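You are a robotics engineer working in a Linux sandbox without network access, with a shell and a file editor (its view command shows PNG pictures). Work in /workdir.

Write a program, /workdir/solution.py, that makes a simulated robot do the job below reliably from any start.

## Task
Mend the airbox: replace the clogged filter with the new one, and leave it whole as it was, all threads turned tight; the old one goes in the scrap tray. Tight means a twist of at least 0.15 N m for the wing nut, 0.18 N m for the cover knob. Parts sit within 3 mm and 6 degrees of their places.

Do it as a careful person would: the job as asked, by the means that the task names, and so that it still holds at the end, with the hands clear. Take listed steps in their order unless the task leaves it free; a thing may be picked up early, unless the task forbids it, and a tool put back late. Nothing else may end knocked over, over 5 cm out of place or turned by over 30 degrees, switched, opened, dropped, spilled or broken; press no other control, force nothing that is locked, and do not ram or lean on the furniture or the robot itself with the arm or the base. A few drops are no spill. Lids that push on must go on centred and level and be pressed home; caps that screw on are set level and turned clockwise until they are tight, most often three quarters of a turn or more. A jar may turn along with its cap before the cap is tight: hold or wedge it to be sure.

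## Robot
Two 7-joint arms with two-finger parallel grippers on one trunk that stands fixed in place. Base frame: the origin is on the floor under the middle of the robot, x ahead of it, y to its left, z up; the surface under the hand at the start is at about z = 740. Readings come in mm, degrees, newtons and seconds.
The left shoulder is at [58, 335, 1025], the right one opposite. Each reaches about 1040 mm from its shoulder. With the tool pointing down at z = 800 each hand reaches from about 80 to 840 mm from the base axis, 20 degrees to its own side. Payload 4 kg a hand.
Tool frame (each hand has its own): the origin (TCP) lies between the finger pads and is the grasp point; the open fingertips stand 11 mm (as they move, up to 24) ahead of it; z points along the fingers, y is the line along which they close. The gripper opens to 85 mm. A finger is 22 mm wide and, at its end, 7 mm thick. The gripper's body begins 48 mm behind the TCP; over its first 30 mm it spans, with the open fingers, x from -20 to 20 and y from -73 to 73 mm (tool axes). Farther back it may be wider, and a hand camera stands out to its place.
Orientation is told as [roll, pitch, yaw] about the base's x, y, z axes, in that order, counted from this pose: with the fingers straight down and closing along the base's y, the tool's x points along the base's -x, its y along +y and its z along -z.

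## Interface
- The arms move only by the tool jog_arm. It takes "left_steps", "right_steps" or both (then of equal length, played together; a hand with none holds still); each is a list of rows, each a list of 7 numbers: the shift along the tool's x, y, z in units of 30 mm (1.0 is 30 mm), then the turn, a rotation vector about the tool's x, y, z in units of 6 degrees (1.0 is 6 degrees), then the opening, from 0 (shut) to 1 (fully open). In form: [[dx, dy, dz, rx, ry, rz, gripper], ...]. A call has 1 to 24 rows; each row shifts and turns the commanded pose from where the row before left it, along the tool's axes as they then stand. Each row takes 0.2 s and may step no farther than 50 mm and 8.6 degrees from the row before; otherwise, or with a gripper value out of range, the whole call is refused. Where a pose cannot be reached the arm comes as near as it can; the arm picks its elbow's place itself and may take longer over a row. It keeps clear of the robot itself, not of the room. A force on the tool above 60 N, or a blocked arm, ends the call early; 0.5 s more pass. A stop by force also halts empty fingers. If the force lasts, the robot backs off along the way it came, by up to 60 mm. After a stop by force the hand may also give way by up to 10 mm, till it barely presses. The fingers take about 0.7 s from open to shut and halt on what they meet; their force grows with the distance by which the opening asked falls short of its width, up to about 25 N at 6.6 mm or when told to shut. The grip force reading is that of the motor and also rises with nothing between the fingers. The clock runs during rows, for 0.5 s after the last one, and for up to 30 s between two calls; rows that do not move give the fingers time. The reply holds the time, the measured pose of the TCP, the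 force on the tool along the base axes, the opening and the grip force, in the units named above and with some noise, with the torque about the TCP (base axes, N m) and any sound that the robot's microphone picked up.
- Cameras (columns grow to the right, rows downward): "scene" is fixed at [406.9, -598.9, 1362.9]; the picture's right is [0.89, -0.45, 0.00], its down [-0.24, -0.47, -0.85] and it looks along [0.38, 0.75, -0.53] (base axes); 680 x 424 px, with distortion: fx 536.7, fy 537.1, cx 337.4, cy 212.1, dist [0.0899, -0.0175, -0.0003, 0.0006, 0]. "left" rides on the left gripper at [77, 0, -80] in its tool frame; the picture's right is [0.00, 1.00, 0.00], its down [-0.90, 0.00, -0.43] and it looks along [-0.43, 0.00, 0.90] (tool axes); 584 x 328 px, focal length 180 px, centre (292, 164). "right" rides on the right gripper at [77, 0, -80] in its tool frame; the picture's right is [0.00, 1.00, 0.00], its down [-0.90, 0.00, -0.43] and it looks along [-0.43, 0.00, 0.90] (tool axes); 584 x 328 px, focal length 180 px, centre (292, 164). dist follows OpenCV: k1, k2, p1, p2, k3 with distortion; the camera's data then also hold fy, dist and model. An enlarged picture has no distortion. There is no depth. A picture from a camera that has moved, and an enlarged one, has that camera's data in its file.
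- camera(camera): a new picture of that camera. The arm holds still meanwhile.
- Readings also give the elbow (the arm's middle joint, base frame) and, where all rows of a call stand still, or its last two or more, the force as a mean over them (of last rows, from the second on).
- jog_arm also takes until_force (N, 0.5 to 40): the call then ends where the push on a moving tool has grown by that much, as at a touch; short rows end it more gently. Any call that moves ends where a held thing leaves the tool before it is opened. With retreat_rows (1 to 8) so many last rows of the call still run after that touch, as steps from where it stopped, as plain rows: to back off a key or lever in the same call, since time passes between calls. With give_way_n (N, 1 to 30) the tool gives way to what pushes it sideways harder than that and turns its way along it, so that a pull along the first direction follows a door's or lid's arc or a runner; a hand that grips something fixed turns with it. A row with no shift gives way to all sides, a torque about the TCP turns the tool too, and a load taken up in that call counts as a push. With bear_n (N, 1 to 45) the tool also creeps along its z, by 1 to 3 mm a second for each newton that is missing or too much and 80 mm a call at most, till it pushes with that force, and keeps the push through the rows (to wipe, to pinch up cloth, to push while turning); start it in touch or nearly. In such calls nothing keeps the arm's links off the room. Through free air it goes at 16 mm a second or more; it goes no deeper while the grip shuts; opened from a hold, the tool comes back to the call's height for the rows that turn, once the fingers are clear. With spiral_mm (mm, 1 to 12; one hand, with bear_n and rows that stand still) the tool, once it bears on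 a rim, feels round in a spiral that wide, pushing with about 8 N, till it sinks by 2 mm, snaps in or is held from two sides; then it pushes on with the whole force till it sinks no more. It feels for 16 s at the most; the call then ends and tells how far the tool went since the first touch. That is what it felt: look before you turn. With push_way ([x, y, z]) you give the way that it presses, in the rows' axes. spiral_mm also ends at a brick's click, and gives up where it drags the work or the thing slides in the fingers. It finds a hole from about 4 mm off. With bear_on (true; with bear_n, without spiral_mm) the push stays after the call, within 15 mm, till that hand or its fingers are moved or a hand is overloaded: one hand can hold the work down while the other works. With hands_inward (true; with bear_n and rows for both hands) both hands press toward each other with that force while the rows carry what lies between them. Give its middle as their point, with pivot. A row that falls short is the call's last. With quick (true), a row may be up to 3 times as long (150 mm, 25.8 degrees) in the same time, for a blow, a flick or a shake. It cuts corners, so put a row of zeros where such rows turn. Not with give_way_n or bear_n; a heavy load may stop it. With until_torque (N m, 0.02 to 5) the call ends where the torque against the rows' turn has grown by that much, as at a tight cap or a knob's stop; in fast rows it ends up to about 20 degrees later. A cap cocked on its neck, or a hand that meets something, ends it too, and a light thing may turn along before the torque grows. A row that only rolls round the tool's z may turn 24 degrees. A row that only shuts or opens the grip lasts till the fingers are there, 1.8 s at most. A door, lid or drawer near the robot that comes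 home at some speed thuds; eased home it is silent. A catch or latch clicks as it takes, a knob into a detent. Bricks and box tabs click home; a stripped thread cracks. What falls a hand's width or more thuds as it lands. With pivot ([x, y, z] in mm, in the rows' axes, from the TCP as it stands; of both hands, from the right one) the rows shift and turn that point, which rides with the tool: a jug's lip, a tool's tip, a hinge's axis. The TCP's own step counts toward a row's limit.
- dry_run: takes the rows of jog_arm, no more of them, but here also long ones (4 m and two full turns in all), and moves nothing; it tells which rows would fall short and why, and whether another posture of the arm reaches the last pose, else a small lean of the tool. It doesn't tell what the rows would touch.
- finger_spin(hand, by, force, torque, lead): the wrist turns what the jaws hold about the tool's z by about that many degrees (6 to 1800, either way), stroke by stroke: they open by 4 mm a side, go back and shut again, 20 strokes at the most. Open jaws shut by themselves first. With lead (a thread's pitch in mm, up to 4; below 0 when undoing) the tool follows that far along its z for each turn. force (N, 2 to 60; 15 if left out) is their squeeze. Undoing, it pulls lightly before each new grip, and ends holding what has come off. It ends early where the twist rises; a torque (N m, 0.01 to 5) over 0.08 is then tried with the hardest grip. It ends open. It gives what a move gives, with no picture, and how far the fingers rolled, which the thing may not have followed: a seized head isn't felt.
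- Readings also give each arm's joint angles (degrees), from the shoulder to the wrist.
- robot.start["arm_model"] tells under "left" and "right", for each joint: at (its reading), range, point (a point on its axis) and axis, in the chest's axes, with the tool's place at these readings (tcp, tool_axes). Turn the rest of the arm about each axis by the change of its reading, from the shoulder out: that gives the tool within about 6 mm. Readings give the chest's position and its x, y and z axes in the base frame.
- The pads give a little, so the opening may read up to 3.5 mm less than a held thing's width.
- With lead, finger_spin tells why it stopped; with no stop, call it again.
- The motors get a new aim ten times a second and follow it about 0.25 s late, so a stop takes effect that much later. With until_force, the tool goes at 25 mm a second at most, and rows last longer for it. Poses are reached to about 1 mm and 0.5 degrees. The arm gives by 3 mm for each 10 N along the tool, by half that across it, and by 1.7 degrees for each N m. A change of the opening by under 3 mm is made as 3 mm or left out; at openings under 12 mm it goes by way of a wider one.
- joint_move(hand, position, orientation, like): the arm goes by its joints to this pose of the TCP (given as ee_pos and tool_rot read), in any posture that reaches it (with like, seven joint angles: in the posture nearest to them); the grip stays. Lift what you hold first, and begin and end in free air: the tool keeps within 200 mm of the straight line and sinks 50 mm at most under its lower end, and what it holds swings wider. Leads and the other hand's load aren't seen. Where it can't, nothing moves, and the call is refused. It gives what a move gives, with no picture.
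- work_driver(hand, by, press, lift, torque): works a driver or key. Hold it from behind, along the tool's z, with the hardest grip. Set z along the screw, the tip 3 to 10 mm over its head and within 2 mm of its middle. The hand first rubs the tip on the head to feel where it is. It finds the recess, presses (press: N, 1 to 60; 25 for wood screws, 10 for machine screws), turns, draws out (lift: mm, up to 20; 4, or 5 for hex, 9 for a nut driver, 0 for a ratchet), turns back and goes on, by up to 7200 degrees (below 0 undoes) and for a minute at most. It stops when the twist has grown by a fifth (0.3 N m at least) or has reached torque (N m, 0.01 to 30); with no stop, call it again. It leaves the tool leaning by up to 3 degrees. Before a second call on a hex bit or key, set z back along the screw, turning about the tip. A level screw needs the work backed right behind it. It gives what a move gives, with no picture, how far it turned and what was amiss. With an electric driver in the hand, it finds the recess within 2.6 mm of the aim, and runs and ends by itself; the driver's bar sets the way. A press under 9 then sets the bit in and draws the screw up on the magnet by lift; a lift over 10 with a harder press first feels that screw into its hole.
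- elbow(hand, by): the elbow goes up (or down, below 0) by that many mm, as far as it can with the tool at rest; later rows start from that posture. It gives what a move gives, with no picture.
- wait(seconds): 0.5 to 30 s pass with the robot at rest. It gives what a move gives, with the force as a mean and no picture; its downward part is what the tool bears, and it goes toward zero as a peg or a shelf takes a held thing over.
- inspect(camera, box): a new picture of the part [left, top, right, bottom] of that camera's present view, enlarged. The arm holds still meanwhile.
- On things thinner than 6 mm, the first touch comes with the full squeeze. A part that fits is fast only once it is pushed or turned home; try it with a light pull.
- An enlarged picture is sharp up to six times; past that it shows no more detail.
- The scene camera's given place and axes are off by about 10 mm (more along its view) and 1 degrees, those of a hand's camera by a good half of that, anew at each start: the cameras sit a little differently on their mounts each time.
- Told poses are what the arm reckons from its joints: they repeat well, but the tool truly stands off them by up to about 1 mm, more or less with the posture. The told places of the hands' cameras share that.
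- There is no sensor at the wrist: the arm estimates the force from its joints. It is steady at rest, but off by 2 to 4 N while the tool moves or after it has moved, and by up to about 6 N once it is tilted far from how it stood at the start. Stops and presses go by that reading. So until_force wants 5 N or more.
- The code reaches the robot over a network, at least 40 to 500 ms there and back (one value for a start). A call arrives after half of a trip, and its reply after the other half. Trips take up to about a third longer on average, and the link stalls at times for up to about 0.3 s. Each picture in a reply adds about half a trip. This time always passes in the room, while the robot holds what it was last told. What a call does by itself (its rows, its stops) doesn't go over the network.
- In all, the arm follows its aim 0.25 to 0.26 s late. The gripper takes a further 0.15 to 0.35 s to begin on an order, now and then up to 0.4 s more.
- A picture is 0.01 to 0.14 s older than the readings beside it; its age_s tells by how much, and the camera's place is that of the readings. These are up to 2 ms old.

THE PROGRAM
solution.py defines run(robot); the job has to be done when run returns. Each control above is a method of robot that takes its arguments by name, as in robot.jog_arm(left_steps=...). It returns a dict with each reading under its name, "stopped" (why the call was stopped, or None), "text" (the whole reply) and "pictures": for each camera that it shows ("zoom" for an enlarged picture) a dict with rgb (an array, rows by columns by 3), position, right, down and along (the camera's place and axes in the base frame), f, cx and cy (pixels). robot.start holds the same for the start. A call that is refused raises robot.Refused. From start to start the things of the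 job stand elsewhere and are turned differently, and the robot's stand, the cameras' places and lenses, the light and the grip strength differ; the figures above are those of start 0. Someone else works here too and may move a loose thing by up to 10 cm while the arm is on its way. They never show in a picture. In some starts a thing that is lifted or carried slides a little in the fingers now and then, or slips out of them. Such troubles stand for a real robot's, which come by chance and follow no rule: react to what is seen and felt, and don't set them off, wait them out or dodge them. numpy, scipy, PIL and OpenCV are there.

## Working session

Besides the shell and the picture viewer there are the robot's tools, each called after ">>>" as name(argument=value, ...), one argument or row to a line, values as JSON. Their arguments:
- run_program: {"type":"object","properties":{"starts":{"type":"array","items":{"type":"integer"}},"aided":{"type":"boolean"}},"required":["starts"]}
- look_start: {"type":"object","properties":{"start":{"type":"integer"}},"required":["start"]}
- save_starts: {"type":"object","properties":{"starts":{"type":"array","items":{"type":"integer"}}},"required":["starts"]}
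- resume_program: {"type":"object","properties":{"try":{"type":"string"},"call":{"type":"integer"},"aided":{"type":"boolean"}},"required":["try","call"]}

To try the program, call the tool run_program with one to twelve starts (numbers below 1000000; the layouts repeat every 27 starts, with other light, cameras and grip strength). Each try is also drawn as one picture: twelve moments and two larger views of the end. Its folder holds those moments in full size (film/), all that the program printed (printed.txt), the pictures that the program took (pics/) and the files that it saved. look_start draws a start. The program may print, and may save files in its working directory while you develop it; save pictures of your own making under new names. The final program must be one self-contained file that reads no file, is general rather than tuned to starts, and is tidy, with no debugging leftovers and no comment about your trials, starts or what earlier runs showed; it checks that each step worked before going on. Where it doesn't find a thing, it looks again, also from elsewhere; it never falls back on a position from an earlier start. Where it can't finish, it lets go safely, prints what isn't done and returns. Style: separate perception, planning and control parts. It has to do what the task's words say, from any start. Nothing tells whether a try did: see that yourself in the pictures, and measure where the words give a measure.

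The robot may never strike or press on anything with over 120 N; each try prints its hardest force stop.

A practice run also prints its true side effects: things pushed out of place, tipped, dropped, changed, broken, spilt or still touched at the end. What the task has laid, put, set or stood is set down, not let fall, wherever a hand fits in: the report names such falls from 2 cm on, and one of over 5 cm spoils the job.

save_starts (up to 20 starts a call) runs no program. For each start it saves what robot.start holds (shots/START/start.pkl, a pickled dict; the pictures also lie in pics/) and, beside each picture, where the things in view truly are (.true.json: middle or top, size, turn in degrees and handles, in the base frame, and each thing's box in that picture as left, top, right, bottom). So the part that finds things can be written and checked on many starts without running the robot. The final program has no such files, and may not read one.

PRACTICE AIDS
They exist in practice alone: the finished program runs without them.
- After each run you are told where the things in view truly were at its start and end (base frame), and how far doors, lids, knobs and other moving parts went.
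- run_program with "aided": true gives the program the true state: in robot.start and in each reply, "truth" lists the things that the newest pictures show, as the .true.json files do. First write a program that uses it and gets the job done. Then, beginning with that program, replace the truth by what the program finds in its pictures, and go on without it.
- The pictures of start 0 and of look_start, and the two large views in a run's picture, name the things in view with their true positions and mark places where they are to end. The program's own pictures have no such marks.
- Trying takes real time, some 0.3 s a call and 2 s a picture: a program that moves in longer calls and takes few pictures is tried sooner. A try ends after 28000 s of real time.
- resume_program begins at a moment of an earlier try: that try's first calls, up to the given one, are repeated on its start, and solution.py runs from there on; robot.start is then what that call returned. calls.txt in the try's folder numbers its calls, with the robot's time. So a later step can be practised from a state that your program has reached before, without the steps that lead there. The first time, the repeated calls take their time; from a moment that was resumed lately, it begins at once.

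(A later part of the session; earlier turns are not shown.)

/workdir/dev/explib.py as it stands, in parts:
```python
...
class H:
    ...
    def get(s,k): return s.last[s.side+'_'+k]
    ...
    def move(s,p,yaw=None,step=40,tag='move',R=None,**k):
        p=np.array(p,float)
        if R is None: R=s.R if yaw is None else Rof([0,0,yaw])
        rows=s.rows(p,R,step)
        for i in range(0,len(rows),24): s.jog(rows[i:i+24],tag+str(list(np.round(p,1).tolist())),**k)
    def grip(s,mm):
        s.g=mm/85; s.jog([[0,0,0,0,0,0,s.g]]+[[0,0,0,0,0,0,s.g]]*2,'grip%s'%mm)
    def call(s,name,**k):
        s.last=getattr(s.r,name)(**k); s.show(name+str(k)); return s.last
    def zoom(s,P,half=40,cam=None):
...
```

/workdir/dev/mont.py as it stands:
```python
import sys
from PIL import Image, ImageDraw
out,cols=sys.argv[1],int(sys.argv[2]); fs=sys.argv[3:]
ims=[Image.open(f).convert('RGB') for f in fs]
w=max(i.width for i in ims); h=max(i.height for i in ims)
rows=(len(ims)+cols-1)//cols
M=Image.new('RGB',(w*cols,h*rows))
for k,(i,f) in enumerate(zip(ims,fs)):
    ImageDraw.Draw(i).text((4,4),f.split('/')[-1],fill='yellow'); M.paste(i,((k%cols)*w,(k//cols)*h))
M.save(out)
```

View /tmp/a.png

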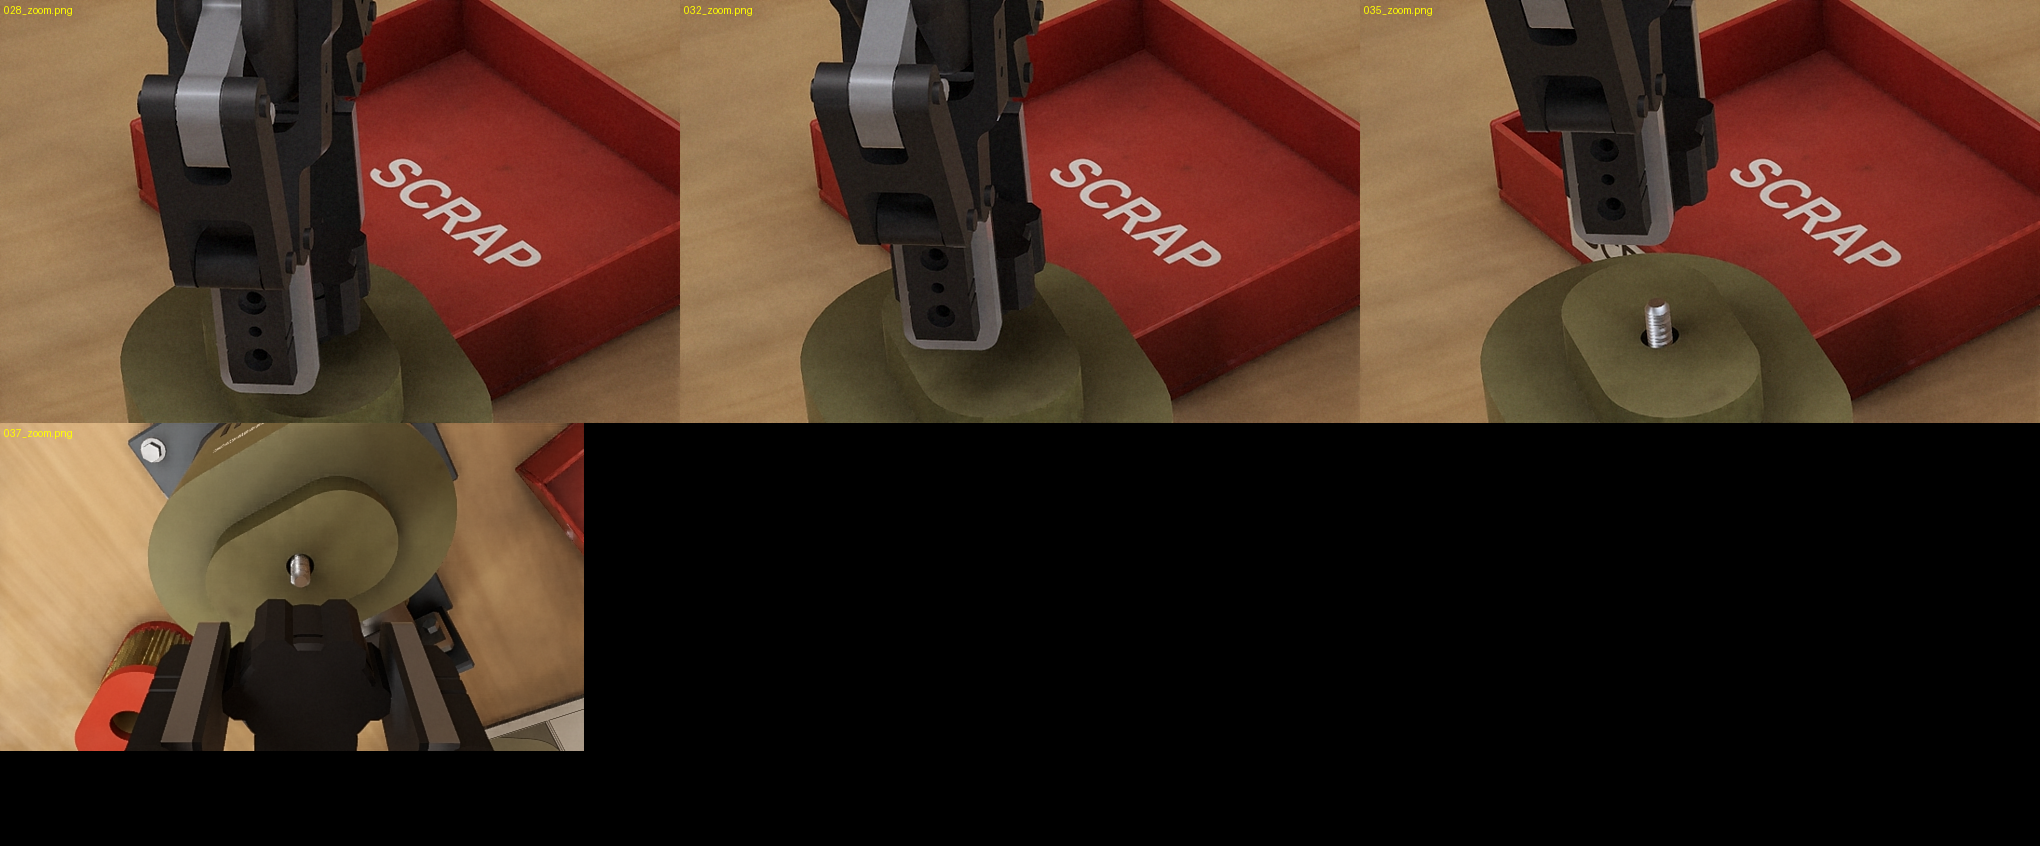

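```bash
cd /workdir/dev; cat > e3.py <<'E'
def run(robot):
    h=H(robot,'left',0)
    h.move([500,200,936],-60)
    h.move([500,200,780],-60)
    h.move([500,200,760],step=5,until_force=6)
    h.grip(55)
    h.move([500,200,820])
    h.zoom([500,200,760],40)
    h.move([500,200,940],-90)
    h.move([600,50,940],-90)
    h.zoom([600,50,868],50)
    h.move([600,50,900],-90)
    h.zoom([600,50,868],30)
    h.grip(60)
    h.move([600,50,872],step=10,until_force=8)
    h.zoom([600,50,868],60,'scene')
    h.grip(0)
    h.zoom([600,50,868],60,'scene')
    h.move([600,50,900],step=10,until_force=15)
    h.move([600,50,995],step=15)
    h.zoom([600,50,868],120,'scene')
    h.zoom([600,50,868],80)
    h.move([450,50,995])
    h.zoom([600,50,820],60,'scene')
    h.move([450,50,860])
    h.move([450,50,835],step=5,until_force=6)
    h.grip(60)
    h.move([450,50,940])
    h.move([600,50,940])
    h.zoom([600,50,830],60)
    h.move([600,50,910])
    h.zoom([600,50,830],30)
    h.move([600,50,910],-150)
    h.zoom([600,50,830],30)
E
cat explib.py e3.py > ../solution.py
```

```text
(no output)
```

>>> resume_program(
  try="runs/005_start0",
  call=26,
  aided=true,
)

```text
start 0: the program ran to its end; ended at 267 s after 43 calls; force stops 0; side effects: none; picture: runs/006_start0/film.png
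truly, at the start (base frame, mm): new filter middle [681.0, -111.0, 765.0], turned -61.0 degrees; airbox cover middle [600.0, 50.0, 819.0], turned -90.0 degrees; cover knob middle [600.0, 50.0, 878.0], turned -90.0 degrees; scrap tray top [710.0, 248.0, 744.0], turned -75.0 degrees; scrap tray middle [710.0, 248.0, 755.0], turned -75.0 degrees
truly, at the end (base frame, mm): new filter middle [681.0, -111.0, 765.0], turned -61.0 degrees; sealing plate middle [600.0, 50.0, 825.0], turned -90.0 degrees; airbox cover middle [450.0, 50.0, 789.0], turned -90.0 degrees; wing nut middle [600.0, 50.0, 839.0], turned -90.0 degrees; cover knob middle [500.0, 200.0, 750.0], turned 30.0 degrees; clogged filter middle [600.0, 50.0, 795.0], turned -90.0 degrees; scrap tray top [710.0, 248.0, 744.0], turned -75.0 degrees; scrap tray middle [710.0, 248.0, 755.0], turned -75.0 degrees; leaflet middle [936.0, 4.0, 873.0], turned -95.0 degrees
{'name': 'airbox cover', 'centre': [450.0, 50.0, 789.0], 'size': [112.0, 78.0, 98.0], 'yaw': -90.0, 'tilt': 0, 'foot_top_z': [740.0, 838.0]}
      {'name': 'wing nut', 'centre': [600.0, 50.0, 839.0], 'size': [38.0, 17.0, 18.0], 'yaw': -90.0, 'tilt': 0, 'foot_top_z': [830.0, 848.0]}
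      {'name': 'cover knob', 'centre': [500.0, 200.0, 750.0], 'size': [36.0, 33.0, 20.0], 'yaw': 30.0, 'tilt': 0, 'foot_top_z': [740.0, 760.0]}
      {'name': 'clogged filter', 'centre': [600.0, 50.0, 795.0], 'size': [88.0, 54.0, 50.0], 'yaw': -90.0, 'tilt': 0, 'foot_top_z': [770.0, 820.0]}
      {'name': 'scrap tray', 'top': [710.0, 248.0, 744.0], 'size': [150.0, 120.0], 'yaw': -75.0}
      {'name': 'scrap tray', 'centre': [710.0, 248.0, 755.0], 'size': [160.0, 130.0, 30.0], 'yaw': -75.0, 'tilt': 0, 'foot_top_z': [740.0, 770.0]}
      {'name': 'leaflet', 'centre': [936.0, 4.0, 873.0], 'size': [420.0, 193.0, 265.0], 'yaw': -95.0, 'tilt': 0, 'foot_top_z': [740.0, 1005.0]}
move[600.0, 50.0, 910.0] t=266.5 p=[600.4, 50.5, 909.4] rot=[0.1, -0.1, -150.1] F=[0.5, 1.8, -0.3] M=[-0.28, -0.04, -0.02] w=60.8 gf=0.0 j7=[29.9, 47.0, 6.2, 60.3, -4.8, 73.0, -54.2] stopped=None
     TEXT: ["left joints allow a turn about the tool's z of: [260.0, -140.0]"]
      {'name': 'new filter', 'centre': [681.0, -111.0, 765.0], 'size': [88.0, 54.0, 50.0], 'yaw': -61.0, 'tilt': 0, 'foot_top_z': [740.0, 790.0]}
      {'name': 'sealing plate', 'centre': [600.0, 50.0, 825.0], 'size': [42.0, 42.0, 10.0], 'yaw': -90.0, 'tilt': 0, 'foot_top_z': [820.0, 830.0]}
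      {'name': 'airbox cover', 'centre': [450.0, 50.0, 789.0], 'size': [112.0, 78.0, 98.0], 'yaw': -90.0, 'tilt': 0, 'foot_top_z': [740.0, 838.0]}
      {'name': 'wing nut', 'centre': [600.0, 50.0, 839.0], 'size': [38.0, 17.0, 18.0], 'yaw': -90.0, 'tilt': 0, 'foot_top_z': [830.0, 848.0]}
      {'name': 'cover knob', 'centre': [500.0, 200.0, 750.0], 'size': [36.0, 33.0, 20.0], 'yaw': 30.0, 'tilt': 0, 'foot_top_z': [740.0, 760.0]}
      {'name': 'clogged filter', 'centre': [600.0, 50.0, 795.0], 'size': [88.0, 54.0, 50.0], 'yaw': -90.0, 'tilt': 0, 'foot_top_z': [770.0, 820.0]}
      {'name': 'scrap tray', 'top': [710.0, 248.0, 744.0], 'size': [150.0, 120.0], 'yaw': -75.0}
      {'name': 'scrap tray', 'centre': [710.0, 248.0, 755.0], 'size': [160.0, 130.0, 30.0], 'yaw': -75.0, 'tilt': 0, 'foot_top_z': [740.0, 770.0]}
      {'name': 'leaflet', 'centre': [936.0, 4.0, 873.0], 'size': [420.0, 193.0, 265.0], 'yaw': -95.0, 'tilt': 0, 'foot_top_z': [740.0, 1005.0]}
```

```bash
cd /workdir; grep -v "'name'" runs/006_start0/printed.txt | grep -v "joints allow" | sed 's/j7=.*\] //';grep  "airbox cover" runs/006_start0/printed.txt | uniq | cut -c 30-; python3 dev/mont.py /tmp/a.png 3 runs/006_start0/pics/*zoom.png
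```

```text
move[500.0, 200.0, 936.0] t=228.6 p=[499.5, 199.8, 936.0] rot=[0.2, 0.0, -59.9] F=[-0.8, 1.0, -0.2] M=[-0.17, -0.12, 0.08] w=36.1 gf=25.0 stopped=None
move[500.0, 200.0, 780.0] t=230.0 p=[499.2, 200.1, 779.4] rot=[0.0, 0.1, -59.8] F=[1.4, 0.1, -0.7] M=[-0.05, 0.12, 0.01] w=36.1 gf=25.6 stopped=None
move[500.0, 200.0, 760.0] t=231.7 p=[499.4, 199.4, 766.0] rot=[-0.1, 0.2, -59.8] F=[0.4, 0.7, 1.7] M=[-0.17, 0.12, 0.01] w=36.1 gf=24.4 stopped=stopped in row 4 (left hand): the force on the tool changed by as much as was asked; the commanded pose now lies on the row's line, as far along as the tool got
grip55 t=233.5 p=[499.5, 199.4, 766.1] rot=[-0.1, 0.2, -59.8] F=[0.6, 0.7, 1.3] M=[-0.18, 0.11, 0.01] w=55.2 gf=0.0 stopped=None
move[500.0, 200.0, 820.0] t=234.6 p=[500.6, 199.9, 820.7] rot=[0.0, 0.1, -59.8] F=[-0.4, 0.3, -2.1] M=[-0.09, -0.06, -0.06] w=55.2 gf=0.1 stopped=None
move[500.0, 200.0, 940.0] t=236.8 p=[500.3, 200.5, 940.1] rot=[0.2, 0.0, -90.0] F=[0.9, -0.2, -1.3] M=[-0.07, 0.16, -0.09] w=55.2 gf=0.0 stopped=None
move[600.0, 50.0, 940.0] t=238.6 p=[599.0, 49.5, 938.5] rot=[-0.3, 0.0, -90.2] F=[-0.8, 1.3, -0.8] M=[-0.23, -0.08, -0.01] w=55.2 gf=0.1 stopped=None
move[600.0, 50.0, 900.0] t=240.1 p=[600.1, 50.0, 899.7] rot=[0.0, -0.2, -89.8] F=[0.2, -0.3, 0.3] M=[0.19, 0.11, -0.05] w=55.2 gf=0.0 stopped=None
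grip60 t=242.3 p=[600.3, 50.1, 900.2] rot=[0.0, -0.2, -89.8] F=[0.2, -0.4, 0.7] M=[0.19, 0.1, -0.05] w=60.5 gf=0.1 stopped=None
move[600.0, 50.0, 872.0] t=244.3 p=[600.7, 50.7, 872.7] rot=[0.0, -0.2, -89.8] F=[0.8, 1.0, 1.1] M=[-0.15, 0.03, -0.06] w=60.5 gf=0.2 stopped=None
grip0 t=247.1 p=[600.7, 49.7, 876.9] rot=[0.1, -0.3, -89.8] F=[0.5, 1.2, 7.1] M=[-0.15, 0.16, -0.13] w=38.1 gf=24.8 stopped=None
move[600.0, 50.0, 900.0] t=249.2 p=[599.9, 50.8, 895.8] rot=[0.1, -0.3, -89.8] F=[0.5, 0.9, -2.4] M=[-0.15, 0.1, -0.11] w=38.1 gf=25.3 stopped=None
move[600.0, 50.0, 995.0] t=251.3 p=[599.2, 50.0, 994.2] rot=[-0.2, -0.1, -89.8] F=[0.7, 0.8, -2.0] M=[-0.12, 0.09, -0.04] w=38.1 gf=25.0 stopped=None
move[450.0, 50.0, 995.0] t=253.8 p=[450.2, 49.8, 995.2] rot=[-0.1, -0.1, -89.8] F=[0.3, 1.5, -2.7] M=[-0.28, 0.01, -0.01] w=38.1 gf=24.6 stopped=None
move[450.0, 50.0, 860.0] t=255.8 p=[450.4, 49.6, 858.8] rot=[-0.2, -0.1, -89.8] F=[0.2, 1.3, -0.2] M=[-0.27, 0.0, -0.02] w=38.1 gf=24.7 stopped=None
move[450.0, 50.0, 835.0] t=257.5 p=[450.3, 50.1, 846.6] rot=[-0.1, -0.1, -89.8] F=[-0.2, 0.9, 0.9] M=[-0.28, -0.09, 0.01] w=38.1 gf=24.9 stopped=stopped in row 5 (left hand): the force on the tool changed by as much as was asked; the commanded pose now lies on the row's line, as far along as the tool got
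grip60 t=259.4 p=[450.2, 50.0, 846.5] rot=[-0.1, -0.1, -89.8] F=[-0.2, 0.7, 0.4] M=[-0.29, -0.04, 0.01] w=60.8 gf=0.0 stopped=None
move[450.0, 50.0, 940.0] t=260.6 p=[449.8, 50.5, 940.3] rot=[-0.1, -0.1, -89.8] F=[-0.4, 0.9, -0.3] M=[-0.14, -0.05, -0.08] w=60.8 gf=0.1 stopped=None
move[600.0, 50.0, 940.0] t=262.1 p=[600.5, 49.4, 939.8] rot=[-0.4, 0.0, -89.8] F=[-0.8, 0.2, -0.7] M=[-0.01, -0.18, -0.02] w=60.8 gf=0.0 stopped=None
move[600.0, 50.0, 910.0] t=263.6 p=[599.6, 49.4, 910.6] rot=[-0.2, -0.1, -89.8] F=[-0.1, 0.9, -1.3] M=[-0.16, -0.03, -0.06] w=60.8 gf=0.0 stopped=None
move[600.0, 50.0, 910.0] t=266.5 p=[600.4, 50.5, 909.4] rot=[0.1, -0.1, -150.1] F=[0.5, 1.8, -0.3] M=[-0.28, -0.04, -0.02] w=60.8 gf=0.0 stopped=None
, 'centre': [600.0, 50.0, 819.0], 'size': [112.0, 78.0, 98.0], 'yaw': -90.0, 'tilt': 0, 'foot_top_z': [770.0, 868.0]}
, 'centre': [601.0, 50.0, 819.0], 'size': [112.0, 78.0, 98.0], 'yaw': -90.0, 'tilt': 0, 'foot_top_z': [770.0, 868.0]}
, 'centre': [599.0, 50.0, 937.0], 'size': [112.0, 78.0, 98.0], 'yaw': -90.0, 'tilt': 0, 'foot_top_z': [888.0, 987.0]}
, 'centre': [599.0, 50.0, 937.0], 'size': [112.0, 78.0, 98.0], 'yaw': -90.0, 'tilt': 0, 'foot_top_z': [888.0, 986.0]}
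, 'centre': [450.0, 50.0, 937.0], 'size': [112.0, 78.0, 98.0], 'yaw': -90.0, 'tilt': 0, 'foot_top_z': [888.0, 987.0]}
, 'centre': [450.0, 50.0, 789.0], 'size': [112.0, 78.0, 98.0], 'yaw': -90.0, 'tilt': 0, 'foot_top_z': [740.0, 838.0]}
```

View /tmp/a.png

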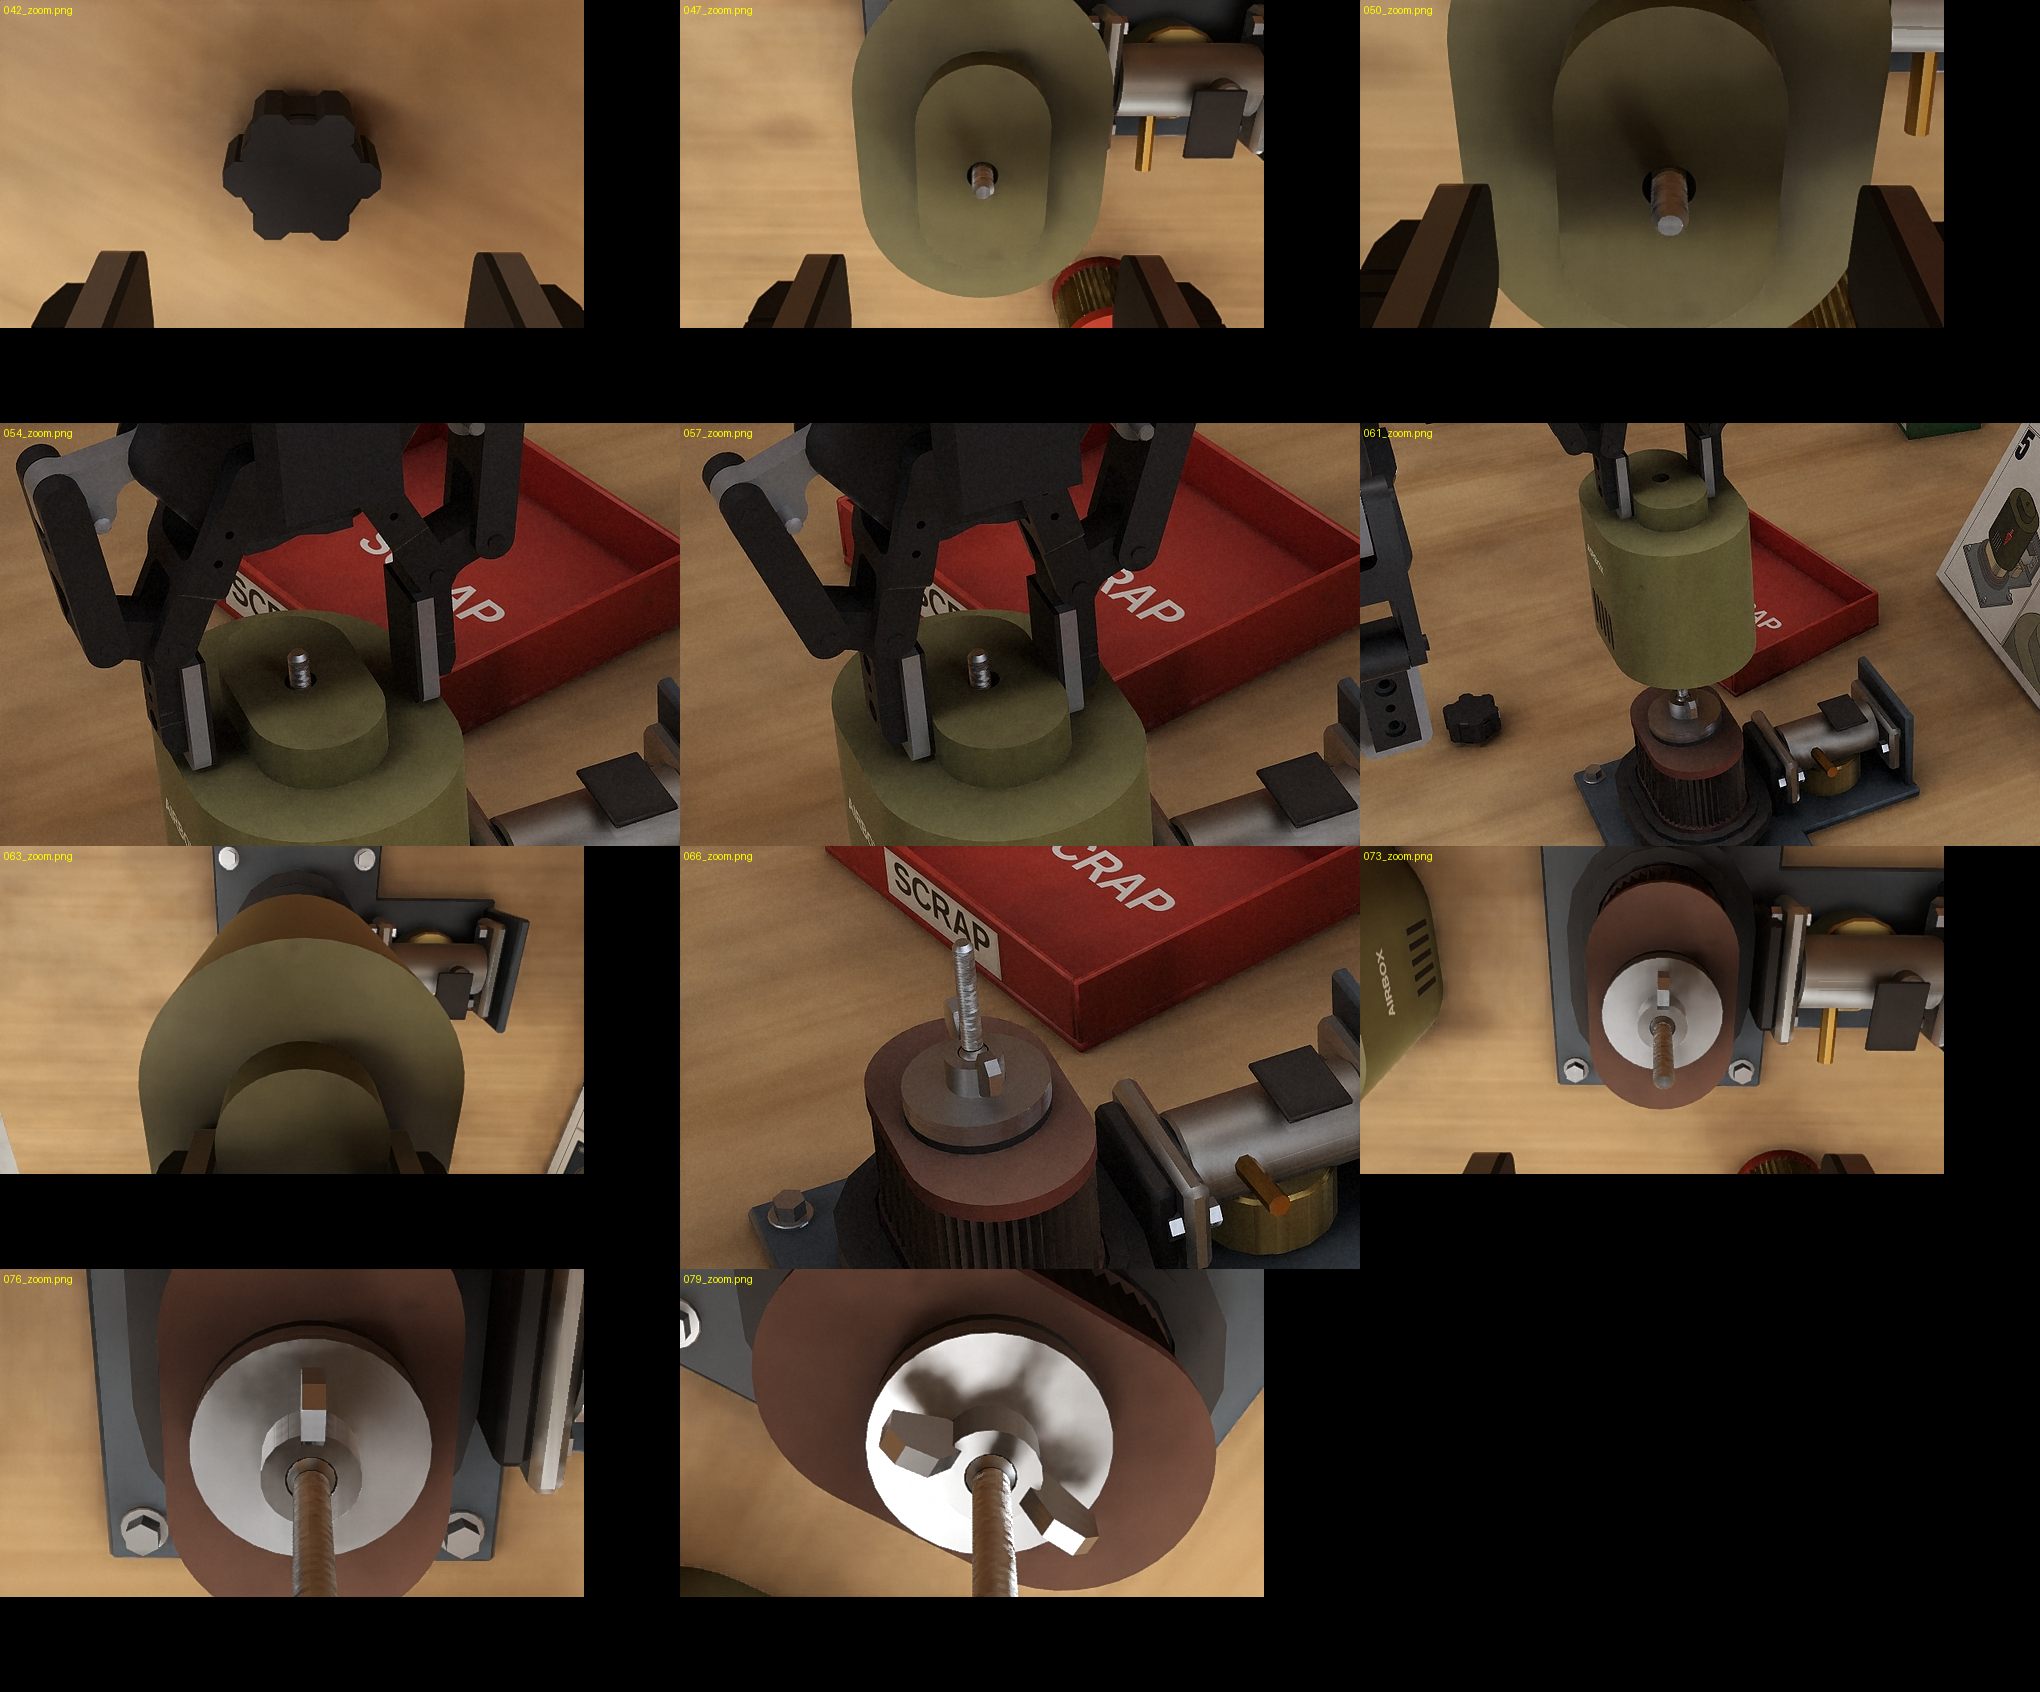

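```bash
cd /workdir/dev; cat > e4.py <<'E'
def run(robot):
    h=H(robot,'left',60/85)
    h.move([600,50,910],-180)
    h.zoom([600,50,840],30)
    h.move([600,50,857],step=10)
    h.grip(0)
    h.zoom([600,50,840],40,'scene')
    h.zoom([600,50,840],30)
    for i in range(5):
        r=h.call('finger_spin',hand='left',by=-1800,lead=-1.0,force=25)
        h.zoom([600,50,840],40,'scene')
        if h.get('finger_force')>5: break
E
cat explib.py e4.py > ../solution.py; tail -3 ../runs/006_start0/calls.txt
```

```text
67 266.5 s jog_arm
68 266.6 s camera
69 266.9 s inspect
```

>>> resume_program(
  try="runs/006_start0",
  call=69,
  aided=true,
)

```text
start 0: the program ran to its end; ended at 503 s after 21 calls; force stops 0; side effects: ac wing is still touched; picture: runs/007_start0/film.png
truly, at the start (base frame, mm): new filter middle [681.0, -111.0, 765.0], turned -61.0 degrees; airbox cover middle [600.0, 50.0, 819.0], turned -90.0 degrees; cover knob middle [600.0, 50.0, 878.0], turned -90.0 degrees; scrap tray top [710.0, 248.0, 744.0], turned -75.0 degrees; scrap tray middle [710.0, 248.0, 755.0], turned -75.0 degrees
truly, at the end (base frame, mm): new filter middle [681.0, -111.0, 765.0], turned -61.0 degrees; sealing plate middle [600.0, 50.0, 825.0], turned -90.0 degrees; airbox cover middle [451.0, 50.0, 789.0], turned -90.0 degrees; wing nut middle [599.0, 49.0, 852.0], turned 59.0 degrees; cover knob middle [500.0, 200.0, 750.0], turned 30.0 degrees; clogged filter middle [600.0, 50.0, 795.0], turned -90.0 degrees; scrap tray top [710.0, 248.0, 744.0], turned -75.0 degrees; scrap tray middle [710.0, 248.0, 755.0], turned -75.0 degrees; leaflet middle [936.0, 4.0, 873.0], turned -95.0 degrees
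ot_top_z': [740.0, 838.0]}
      {'name': 'wing nut', 'centre': [600.0, 50.0, 846.0], 'size': [38.0, 17.0, 18.0], 'yaw': -120.0, 'tilt': 0, 'foot_top_z': [837.0, 855.0]}
      {'name': 'cover knob', 'centre': [500.0, 200.0, 750.0], 'size': [36.0, 33.0, 20.0], 'yaw': 30.0, 'tilt': 0, 'foot_top_z': [740.0, 760.0]}
      {'name': 'clogged filter', 'centre': [600.0, 50.0, 795.0], 'size': [88.0, 54.0, 50.0], 'yaw': -90.0, 'tilt': 0, 'foot_top_z': [770.0, 820.0]}
      {'name': 'scrap tray', 'top': [710.0, 248.0, 744.0], 'size': [150.0, 120.0], 'yaw': -75.0}
      {'name': 'scrap tray', 'centre': [710.0, 248.0, 755.0], 'size': [160.0, 130.0, 30.0], 'yaw': -75.0, 'tilt': 0, 'foot_top_z': [740.0, 770.0]}
      {'name': 'leaflet', 'centre': [936.0, 4.0, 873.0], 'size': [420.0, 193.0, 265.0], 'yaw': -95.0, 'tilt': 0, 'foot_top_z': [740.0, 1005.0]}
finger_spin{'hand': 'left', 'by': -1800, 'lead': -1.0, 'force': 25} t=502.7 p=[598.9, 49.0, 869.9] rot=[0.8, 0.1, -30.7] F=[0.6, -0.2, -1.1] M=[0.09, 0.06, -0.05] w=38.1 gf=25.0 j7=[43.7, 51.9, 35.3, 64.5, -27.8, 71.5, -159.9] stopped=it has come off its thread and is still held
     TEXT: ['fingers rolled: -180.0', 'strokes: 2', 'stopped: it has come off its thread and is still held']
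      {'name': 'new filter', 'centre': [681.0, -111.0, 765.0], 'size': [88.0, 54.0, 50.0], 'yaw': -61.0, 'tilt': 0, 'foot_top_z': [740.0, 790.0]}
      {'name': 'sealing plate', 'centre': [600.0, 50.0, 825.0], 'size': [42.0, 42.0, 10.0], 'yaw': -90.0, 'tilt': 0, 'foot_top_z': [820.0, 830.0]}
      {'name': 'airbox cover', 'centre': [451.0, 50.0, 789.0], 'size': [112.0, 78.0, 98.0], 'yaw': -90.0, 'tilt': 0, 'foot_top_z': [740.0, 838.0]}
      {'name': 'wing nut', 'centre': [600.0, 49.0, 852.0], 'size': [38.0, 17.0, 18.0], 'yaw': 59.0, 'tilt': 2, 'foot_top_z': [842.0, 862.0]}
      {'name': 'cover knob', 'centre': [500.0, 200.0, 750.0], 'size': [36.0, 33.0, 20.0], 'yaw': 30.0, 'tilt': 0, 'foot_top_z': [740.0, 760.0]}
      {'name': 'clogged filter', 'centre': [600.0, 50.0, 795.0], 'size': [88.0, 54.0, 50.0], 'yaw': -90.0, 'tilt': 0, 'foot_top_z': [770.0, 820.0]}
      {'name': 'scrap tray', 'top': [710.0, 248.0, 744.0], 'size': [150.0, 120.0], 'yaw': -75.0}
      {'name': 'scrap tray', 'centre': [710.0, 248.0, 755.0], 'size': [160.0, 130.0, 30.0], 'yaw': -75.0, 'tilt': 0, 'foot_top_z': [740.0, 770.0]}
      {'name': 'leaflet', 'centre': [936.0, 4.0, 873.0], 'size': [420.0, 193.0, 265.0], 'yaw': -95.0, 'tilt': 0, 'foot_top_z': [740.0, 1005.0]}
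```

```bash
cd /workdir; grep -v "'name'" runs/007_start0/printed.txt | grep -v "joints allow" ;grep  "wing nut" runs/007_start0/printed.txt | uniq | cut -c 30-; python3 dev/mont.py /tmp/a.png 3 runs/007_start0/pics/*zoom.png; tail -4 runs/007_start0/calls.txt
```

```text
move[600.0, 50.0, 910.0] t=267.5 p=[600.1, 50.5, 909.4] rot=[0.1, 0.1, 179.6] F=[0.0, 0.1, 0.1] M=[0.01, 0.03, 0.1] w=60.8 gf=0.0 j7=[26.9, 46.9, -0.7, 60.3, 0.5, 72.6, -27.2] stopped=None
move[600.0, 50.0, 857.0] t=269.9 p=[599.0, 49.7, 857.5] rot=[0.1, 0.1, 179.8] F=[0.4, 0.9, -0.5] M=[-0.08, 0.04, -0.04] w=60.8 gf=0.1 j7=[27.0, 49.7, -0.6, 64.7, 0.5, 65.4, -27.4] stopped=None
grip0 t=272.1 p=[599.9, 49.6, 857.0] rot=[-0.2, -0.2, 179.8] F=[0.9, 2.2, -0.2] M=[-0.29, 0.18, -0.09] w=38.1 gf=25.0 j7=[27.1, 50.1, -0.6, 64.0, 0.5, 66.2, -27.4] stopped=None
finger_spin{'hand': 'left', 'by': -1800, 'lead': -1.0, 'force': 25} t=335.1 p=[599.5, 49.9, 859.5] rot=[-0.3, -0.1, -30.2] F=[-0.3, 0.7, -0.2] M=[-0.09, 0.04, 0.01] w=56.8 gf=0.1 j7=[42.8, 52.4, 34.4, 65.4, -28.8, 70.2, -159.4] stopped=None
     TEXT: ['fingers rolled: -690.0', 'strokes: 5']
finger_spin{'hand': 'left', 'by': -1800, 'lead': -1.0, 'force': 25} t=408.8 p=[599.7, 49.9, 862.3] rot=[0.3, -0.5, -30.1] F=[0.1, 0.9, -0.5] M=[-0.08, 0.07, -0.14] w=56.8 gf=0.1 j7=[43.5, 52.0, 35.0, 66.0, -28.7, 69.6, -159.5] stopped=None
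     TEXT: ['fingers rolled: -720.0', 'strokes: 5']
finger_spin{'hand': 'left', 'by': -1800, 'lead': -1.0, 'force': 25} t=482.4 p=[599.6, 49.7, 864.8] rot=[0.8, 0.0, -30.6] F=[-0.7, 1.0, -0.1] M=[-0.13, -0.12, -0.11] w=56.8 gf=0.1 j7=[43.7, 52.2, 35.3, 65.0, -28.1, 70.6, -159.7] stopped=None
     TEXT: ['fingers rolled: -720.0', 'strokes: 5']
finger_spin{'hand': 'left', 'by': -1800, 'lead': -1.0, 'force': 25} t=502.7 p=[598.9, 49.0, 869.9] rot=[0.8, 0.1, -30.7] F=[0.6, -0.2, -1.1] M=[0.09, 0.06, -0.05] w=38.1 gf=25.0 j7=[43.7, 51.9, 35.3, 64.5, -27.8, 71.5, -159.9] stopped=it has come off its thread and is still held
     TEXT: ['fingers rolled: -180.0', 'strokes: 2', 'stopped: it has come off its thread and is still held']
entre': [600.0, 50.0, 839.0], 'size': [38.0, 17.0, 18.0], 'yaw': -90.0, 'tilt': 0, 'foot_top_z': [830.0, 848.0]}
entre': [600.0, 50.0, 841.0], 'size': [38.0, 17.0, 18.0], 'yaw': -120.0, 'tilt': 0, 'foot_top_z': [832.0, 850.0]}
entre': [600.0, 50.0, 844.0], 'size': [38.0, 17.0, 18.0], 'yaw': -120.0, 'tilt': 0, 'foot_top_z': [835.0, 853.0]}
entre': [600.0, 50.0, 846.0], 'size': [38.0, 17.0, 18.0], 'yaw': -120.0, 'tilt': 0, 'foot_top_z': [837.0, 855.0]}
entre': [600.0, 49.0, 852.0], 'size': [38.0, 17.0, 18.0], 'yaw': 59.0, 'tilt': 2, 'foot_top_z': [842.0, 862.0]}
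87 482.8 s inspect
88 502.7 s finger_spin
89 502.9 s camera
90 503.1 s inspect
```

View /tmp/a.png

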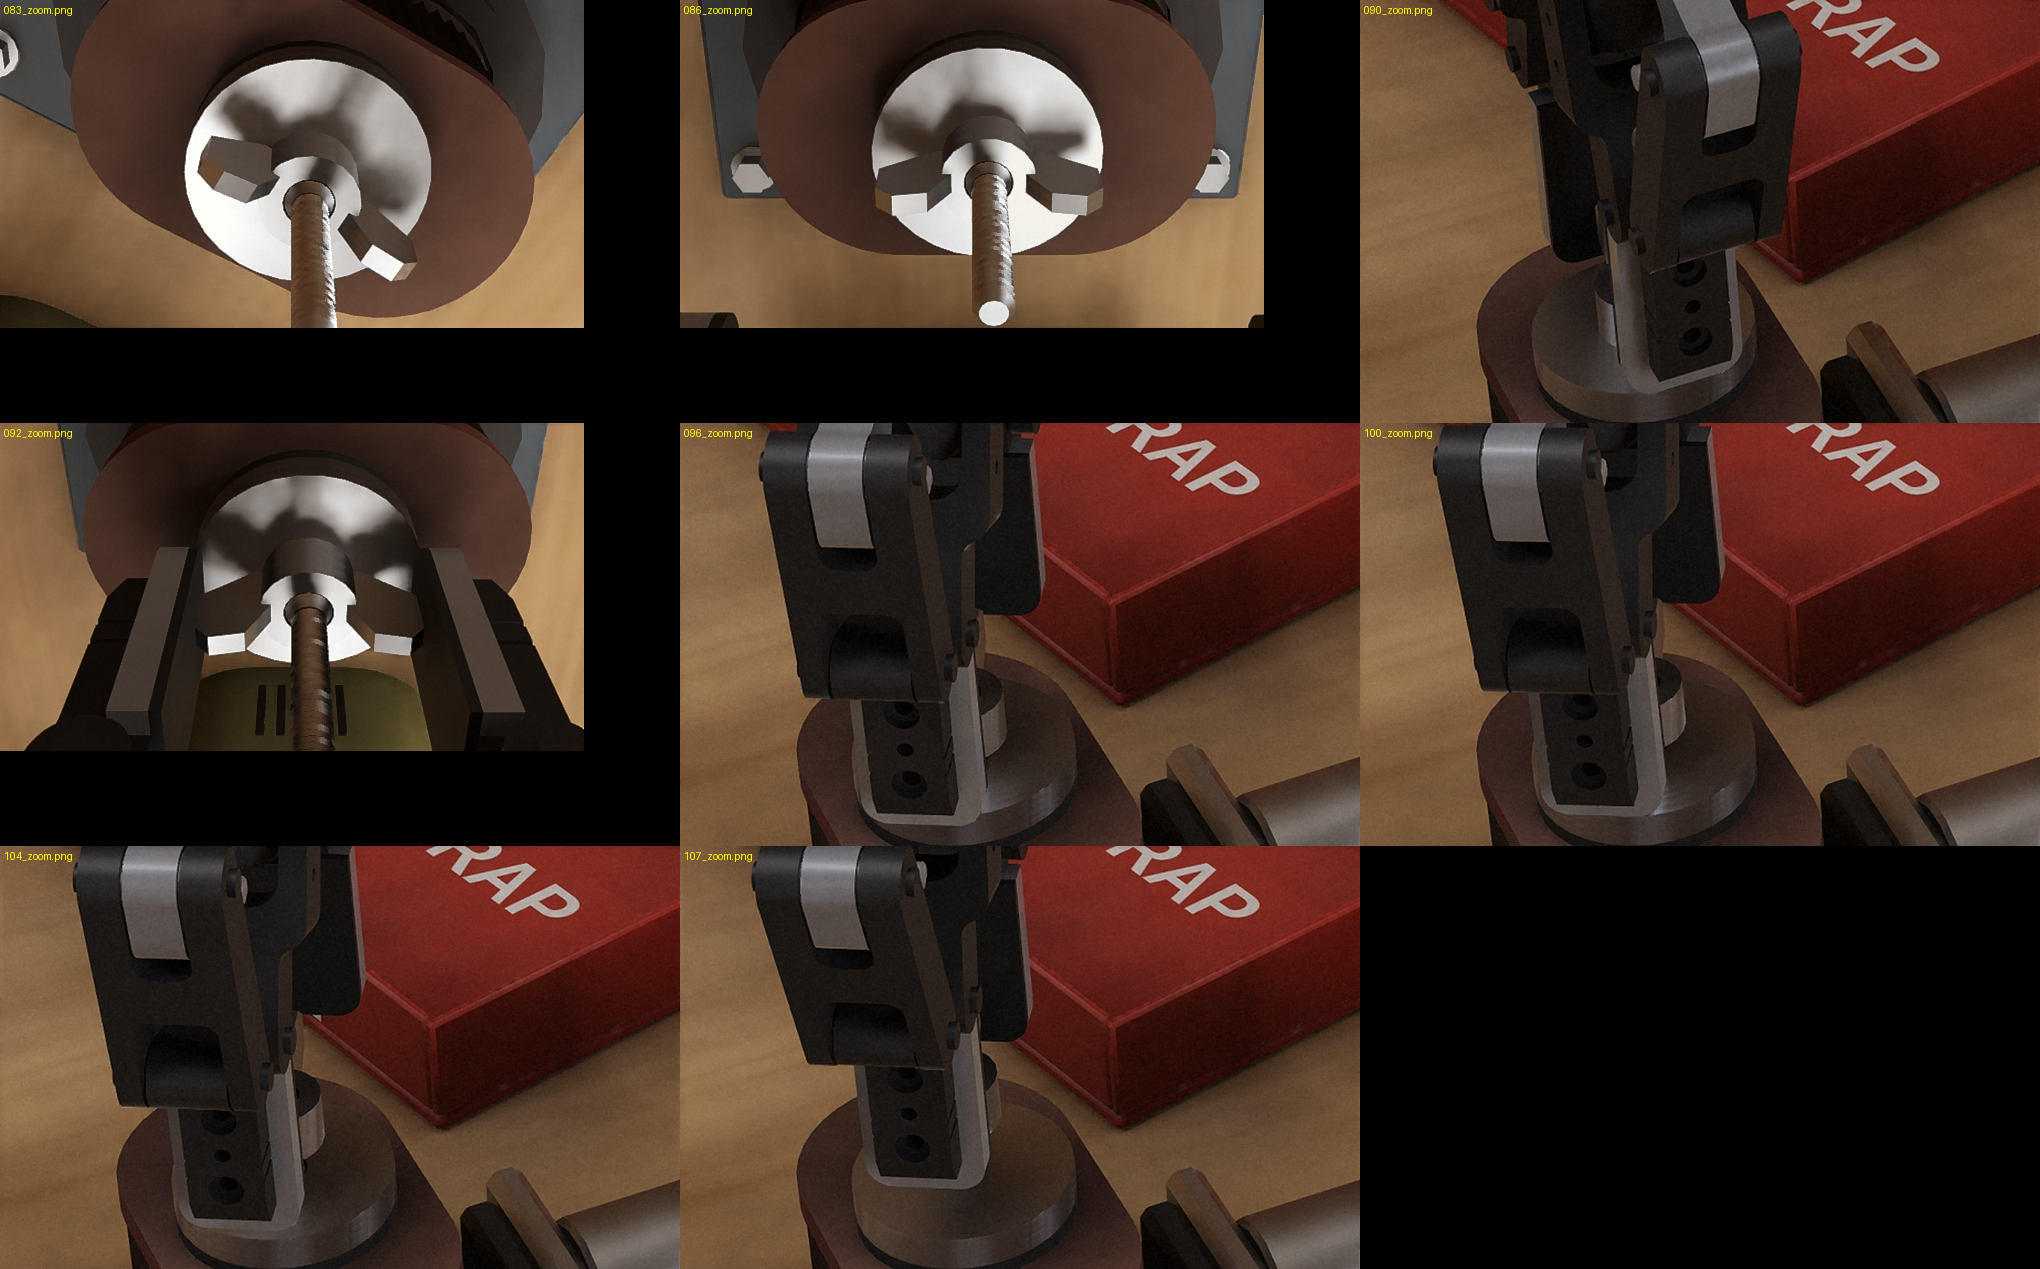

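```bash
cd /workdir/dev; cat > e5.py <<'E'
def run(robot):
    h=H(robot,'left',0)
    h.move([600,50,915],step=10,until_force=10)
    h.zoom([600,50,895],30)
    h.move([600,50,930],-60)
    h.move([420,200,930],-60)
    h.move([420,200,775],-60)
    h.move([420,200,752],step=5,until_force=6)
    h.grip(55)
    h.move([420,200,810])
    h.zoom([420,200,750],40)
    h.move([420,200,930],-90)
    h.move([600,50,930],-90)
    h.zoom([600,50,850],40)
    h.grip(60)
    h.move([600,50,845],step=10,until_force=8)
    h.grip(0)
    h.zoom([600,50,840],50,'scene')
    h.move([600,50,915],step=10,until_force=10)
    h.zoom([600,50,895],40)
    h.move([420,300,915],-90)
    h.move([420,300,775],-90)
    h.move([420,300,752],step=5,until_force=6)
    h.grip(60)
    h.move([420,300,810])
    h.zoom([420,300,750],40)
    h.move([420,300,930],-90)
    h.move([600,50,930],-90)
    h.zoom([600,50,830],50)
    h.grip(75)
    h.move([600,50,835],step=10,until_force=8)
    h.zoom([600,50,840],60,'scene')
    h.grip(50)
    h.zoom([600,50,840],60,'scene')
    h.move([600,50,850],step=5,until_force=20)
    h.move([600,50,960],step=10,until_force=20)
    h.move([710,248,960],-75)
    h.zoom([600,50,810],70,'scene')
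    h.move([710,248,825],-75)
    h.move([710,248,795],step=5,until_force=6)
    h.grip(75)
    h.move([710,248,930])
    h.move([600,50,930],-90)
    h.zoom([600,50,790],70)
    h.move([600,50,930],0)
    h.zoom([600,50,790],70)
    h.move([681,-111,930],-61)
    h.move([681,-111,850],-61)
    h.zoom([681,-111,790],50)
    h.move([681,-111,805],step=10,until_force=8)
    h.grip(50)
    h.move([681,-111,960],-61)
    h.zoom([681,-111,945],50)
    h.move([600,50,960],-90)
    h.move([600,50,960],-90)
E
cat explib.py e5.py > ../solution.py
```

```text
(no output)
```

>>> resume_program(
  try="runs/007_start0",
  call=88,
  aided=true,
)

```text
start 0: the program ran to its end; ended at 596 s after 67 calls; force stops 0; side effects: none; picture: runs/008_start0/film.png
truly, at the start (base frame, mm): new filter middle [681.0, -111.0, 765.0], turned -61.0 degrees; airbox cover middle [600.0, 50.0, 819.0], turned -90.0 degrees; cover knob middle [600.0, 50.0, 878.0], turned -90.0 degrees; scrap tray top [710.0, 248.0, 744.0], turned -75.0 degrees; scrap tray middle [710.0, 248.0, 755.0], turned -75.0 degrees
truly, at the end (base frame, mm): new filter middle [681.0, -111.0, 765.0], turned -61.0 degrees; sealing plate middle [421.0, 300.0, 745.0], turned -90.0 degrees; airbox cover middle [451.0, 50.0, 789.0], turned -90.0 degrees; wing nut middle [420.0, 200.0, 749.0], turned 30.0 degrees; cover knob middle [500.0, 200.0, 750.0], turned 30.0 degrees; clogged filter middle [711.0, 248.0, 769.0], turned -76.0 degrees; scrap tray top [710.0, 248.0, 744.0], turned -75.0 degrees; scrap tray middle [710.0, 248.0, 755.0], turned -75.0 degrees; leaflet middle [936.0, 4.0, 873.0], turned -95.0 degrees
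rip50 t=591.0 p=[656.6, -63.6, 900.4] rot=[-0.2, -0.7, -39.3] F=[-0.7, 0.0, -0.5] M=[0.02, -0.05, -0.1] w=49.6 gf=0.0 j7=[34.9, 73.7, 51.2, 3.7, -50.7, 103.4, -172.7] stopped=None
     TEXT: ["left joints allow a turn about the tool's z of: [340.0, 0.0]"]
move[681.0, -111.0, 960.0] t=591.9 p=[656.4, -63.7, 901.4] rot=[-0.2, -0.7, -39.3] F=[-0.5, -0.6, -0.7] M=[0.13, -0.02, -0.02] w=49.6 gf=0.1 j7=[34.7, 73.7, 51.2, 3.4, -50.8, 103.6, -172.8] stopped=None
     TEXT: ['left hand out of reach, approached as far as the arm can: row 1 (row 1: joint 4, 7 at its end (1 is at the shoulder); short by 26.0 mm and 7.0 degrees)', "left joints allow a turn about the tool's z of: [340.0, 0.0]"]
      {'name': 'new filter', 'centre': [681.0, -111.0, 765.0], 'size': [88.0, 54.0, 50.0], 'yaw': -61.0, 'tilt': 0, 'foot_top_z': [740.0, 790.0]}
      {'name': 'sealing plate', 'centre': [421.0, 300.0, 745.0], 'size': [42.0, 42.0, 10.0], 'yaw': -90.0, 'tilt': 0, 'foot_top_z': [740.0, 750.0]}
      {'name': 'airbox cover', 'centre': [451.0, 50.0, 789.0], 'size': [112.0, 78.0, 98.0], 'yaw': -90.0, 'tilt': 0, 'foot_top_z': [740.0, 838.0]}
      {'name': 'wing nut', 'centre': [420.0, 200.0, 749.0], 'size': [38.0, 17.0, 18.0], 'yaw': 30.0, 'tilt': 0, 'foot_top_z': [740.0, 758.0]}
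      {'name': 'cover knob', 'centre': [500.0, 200.0, 750.0], 'size': [36.0, 33.0, 20.0], 'yaw': 30.0, 'tilt': 0, 'foot_top_z': [740.0, 760.0]}
      {'name': 'clogged filter', 'centre': [711.0, 248.0, 769.0], 'size': [88.0, 54.0, 50.0], 'yaw': -76.0, 'tilt': 0, 'foot_top_z': [744.0, 794.0]}
      {'name': 'scrap tray', 'top': [710.0, 248.0, 744.0], 'size': [150.0, 120.0], 'yaw': -75.0}
      {'name': 'leaflet', 'centre': [936.0, 4.0, 873.0], 'size': [420.0, 193.0, 265.0], 'yaw': -95.0, 'tilt': 0, 'foot_top_z': [740.0, 1005.0]}
      {'name': 'scrap tray', 'centre': [710.0, 248.0, 755.0], 'size': [160.0, 130.0, 30.0], 'yaw': -75.0, 'tilt': 0, 'foot_top_z': [740.0, 770.0]}
move[600.0, 50.0, 960.0] t=594.7 p=[599.9, 49.4, 960.2] rot=[-0.2, -0.2, -90.1] F=[0.4, 0.5, -0.2] M=[-0.07, 0.11, 0.0] w=49.6 gf=0.0 j7=[44.7, 49.1, 43.9, 55.4, -31.9, 85.8, -99.6] stopped=None
     TEXT: ["left joints allow a turn about the tool's z of: [300.0, -80.0]"]
move[600.0, 50.0, 960.0] t=595.5 p=[600.5, 50.4, 960.2] rot=[0.0, 0.4, -90.0] F=[0.6, 0.4, -0.5] M=[-0.09, 0.22, 0.04] w=49.6 gf=0.0 j7=[44.9, 49.3, 44.2, 55.1, -31.5, 85.9, -100.0] stopped=None
     TEXT: ["left joints allow a turn about the tool's z of: [300.0, -80.0]"]
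```

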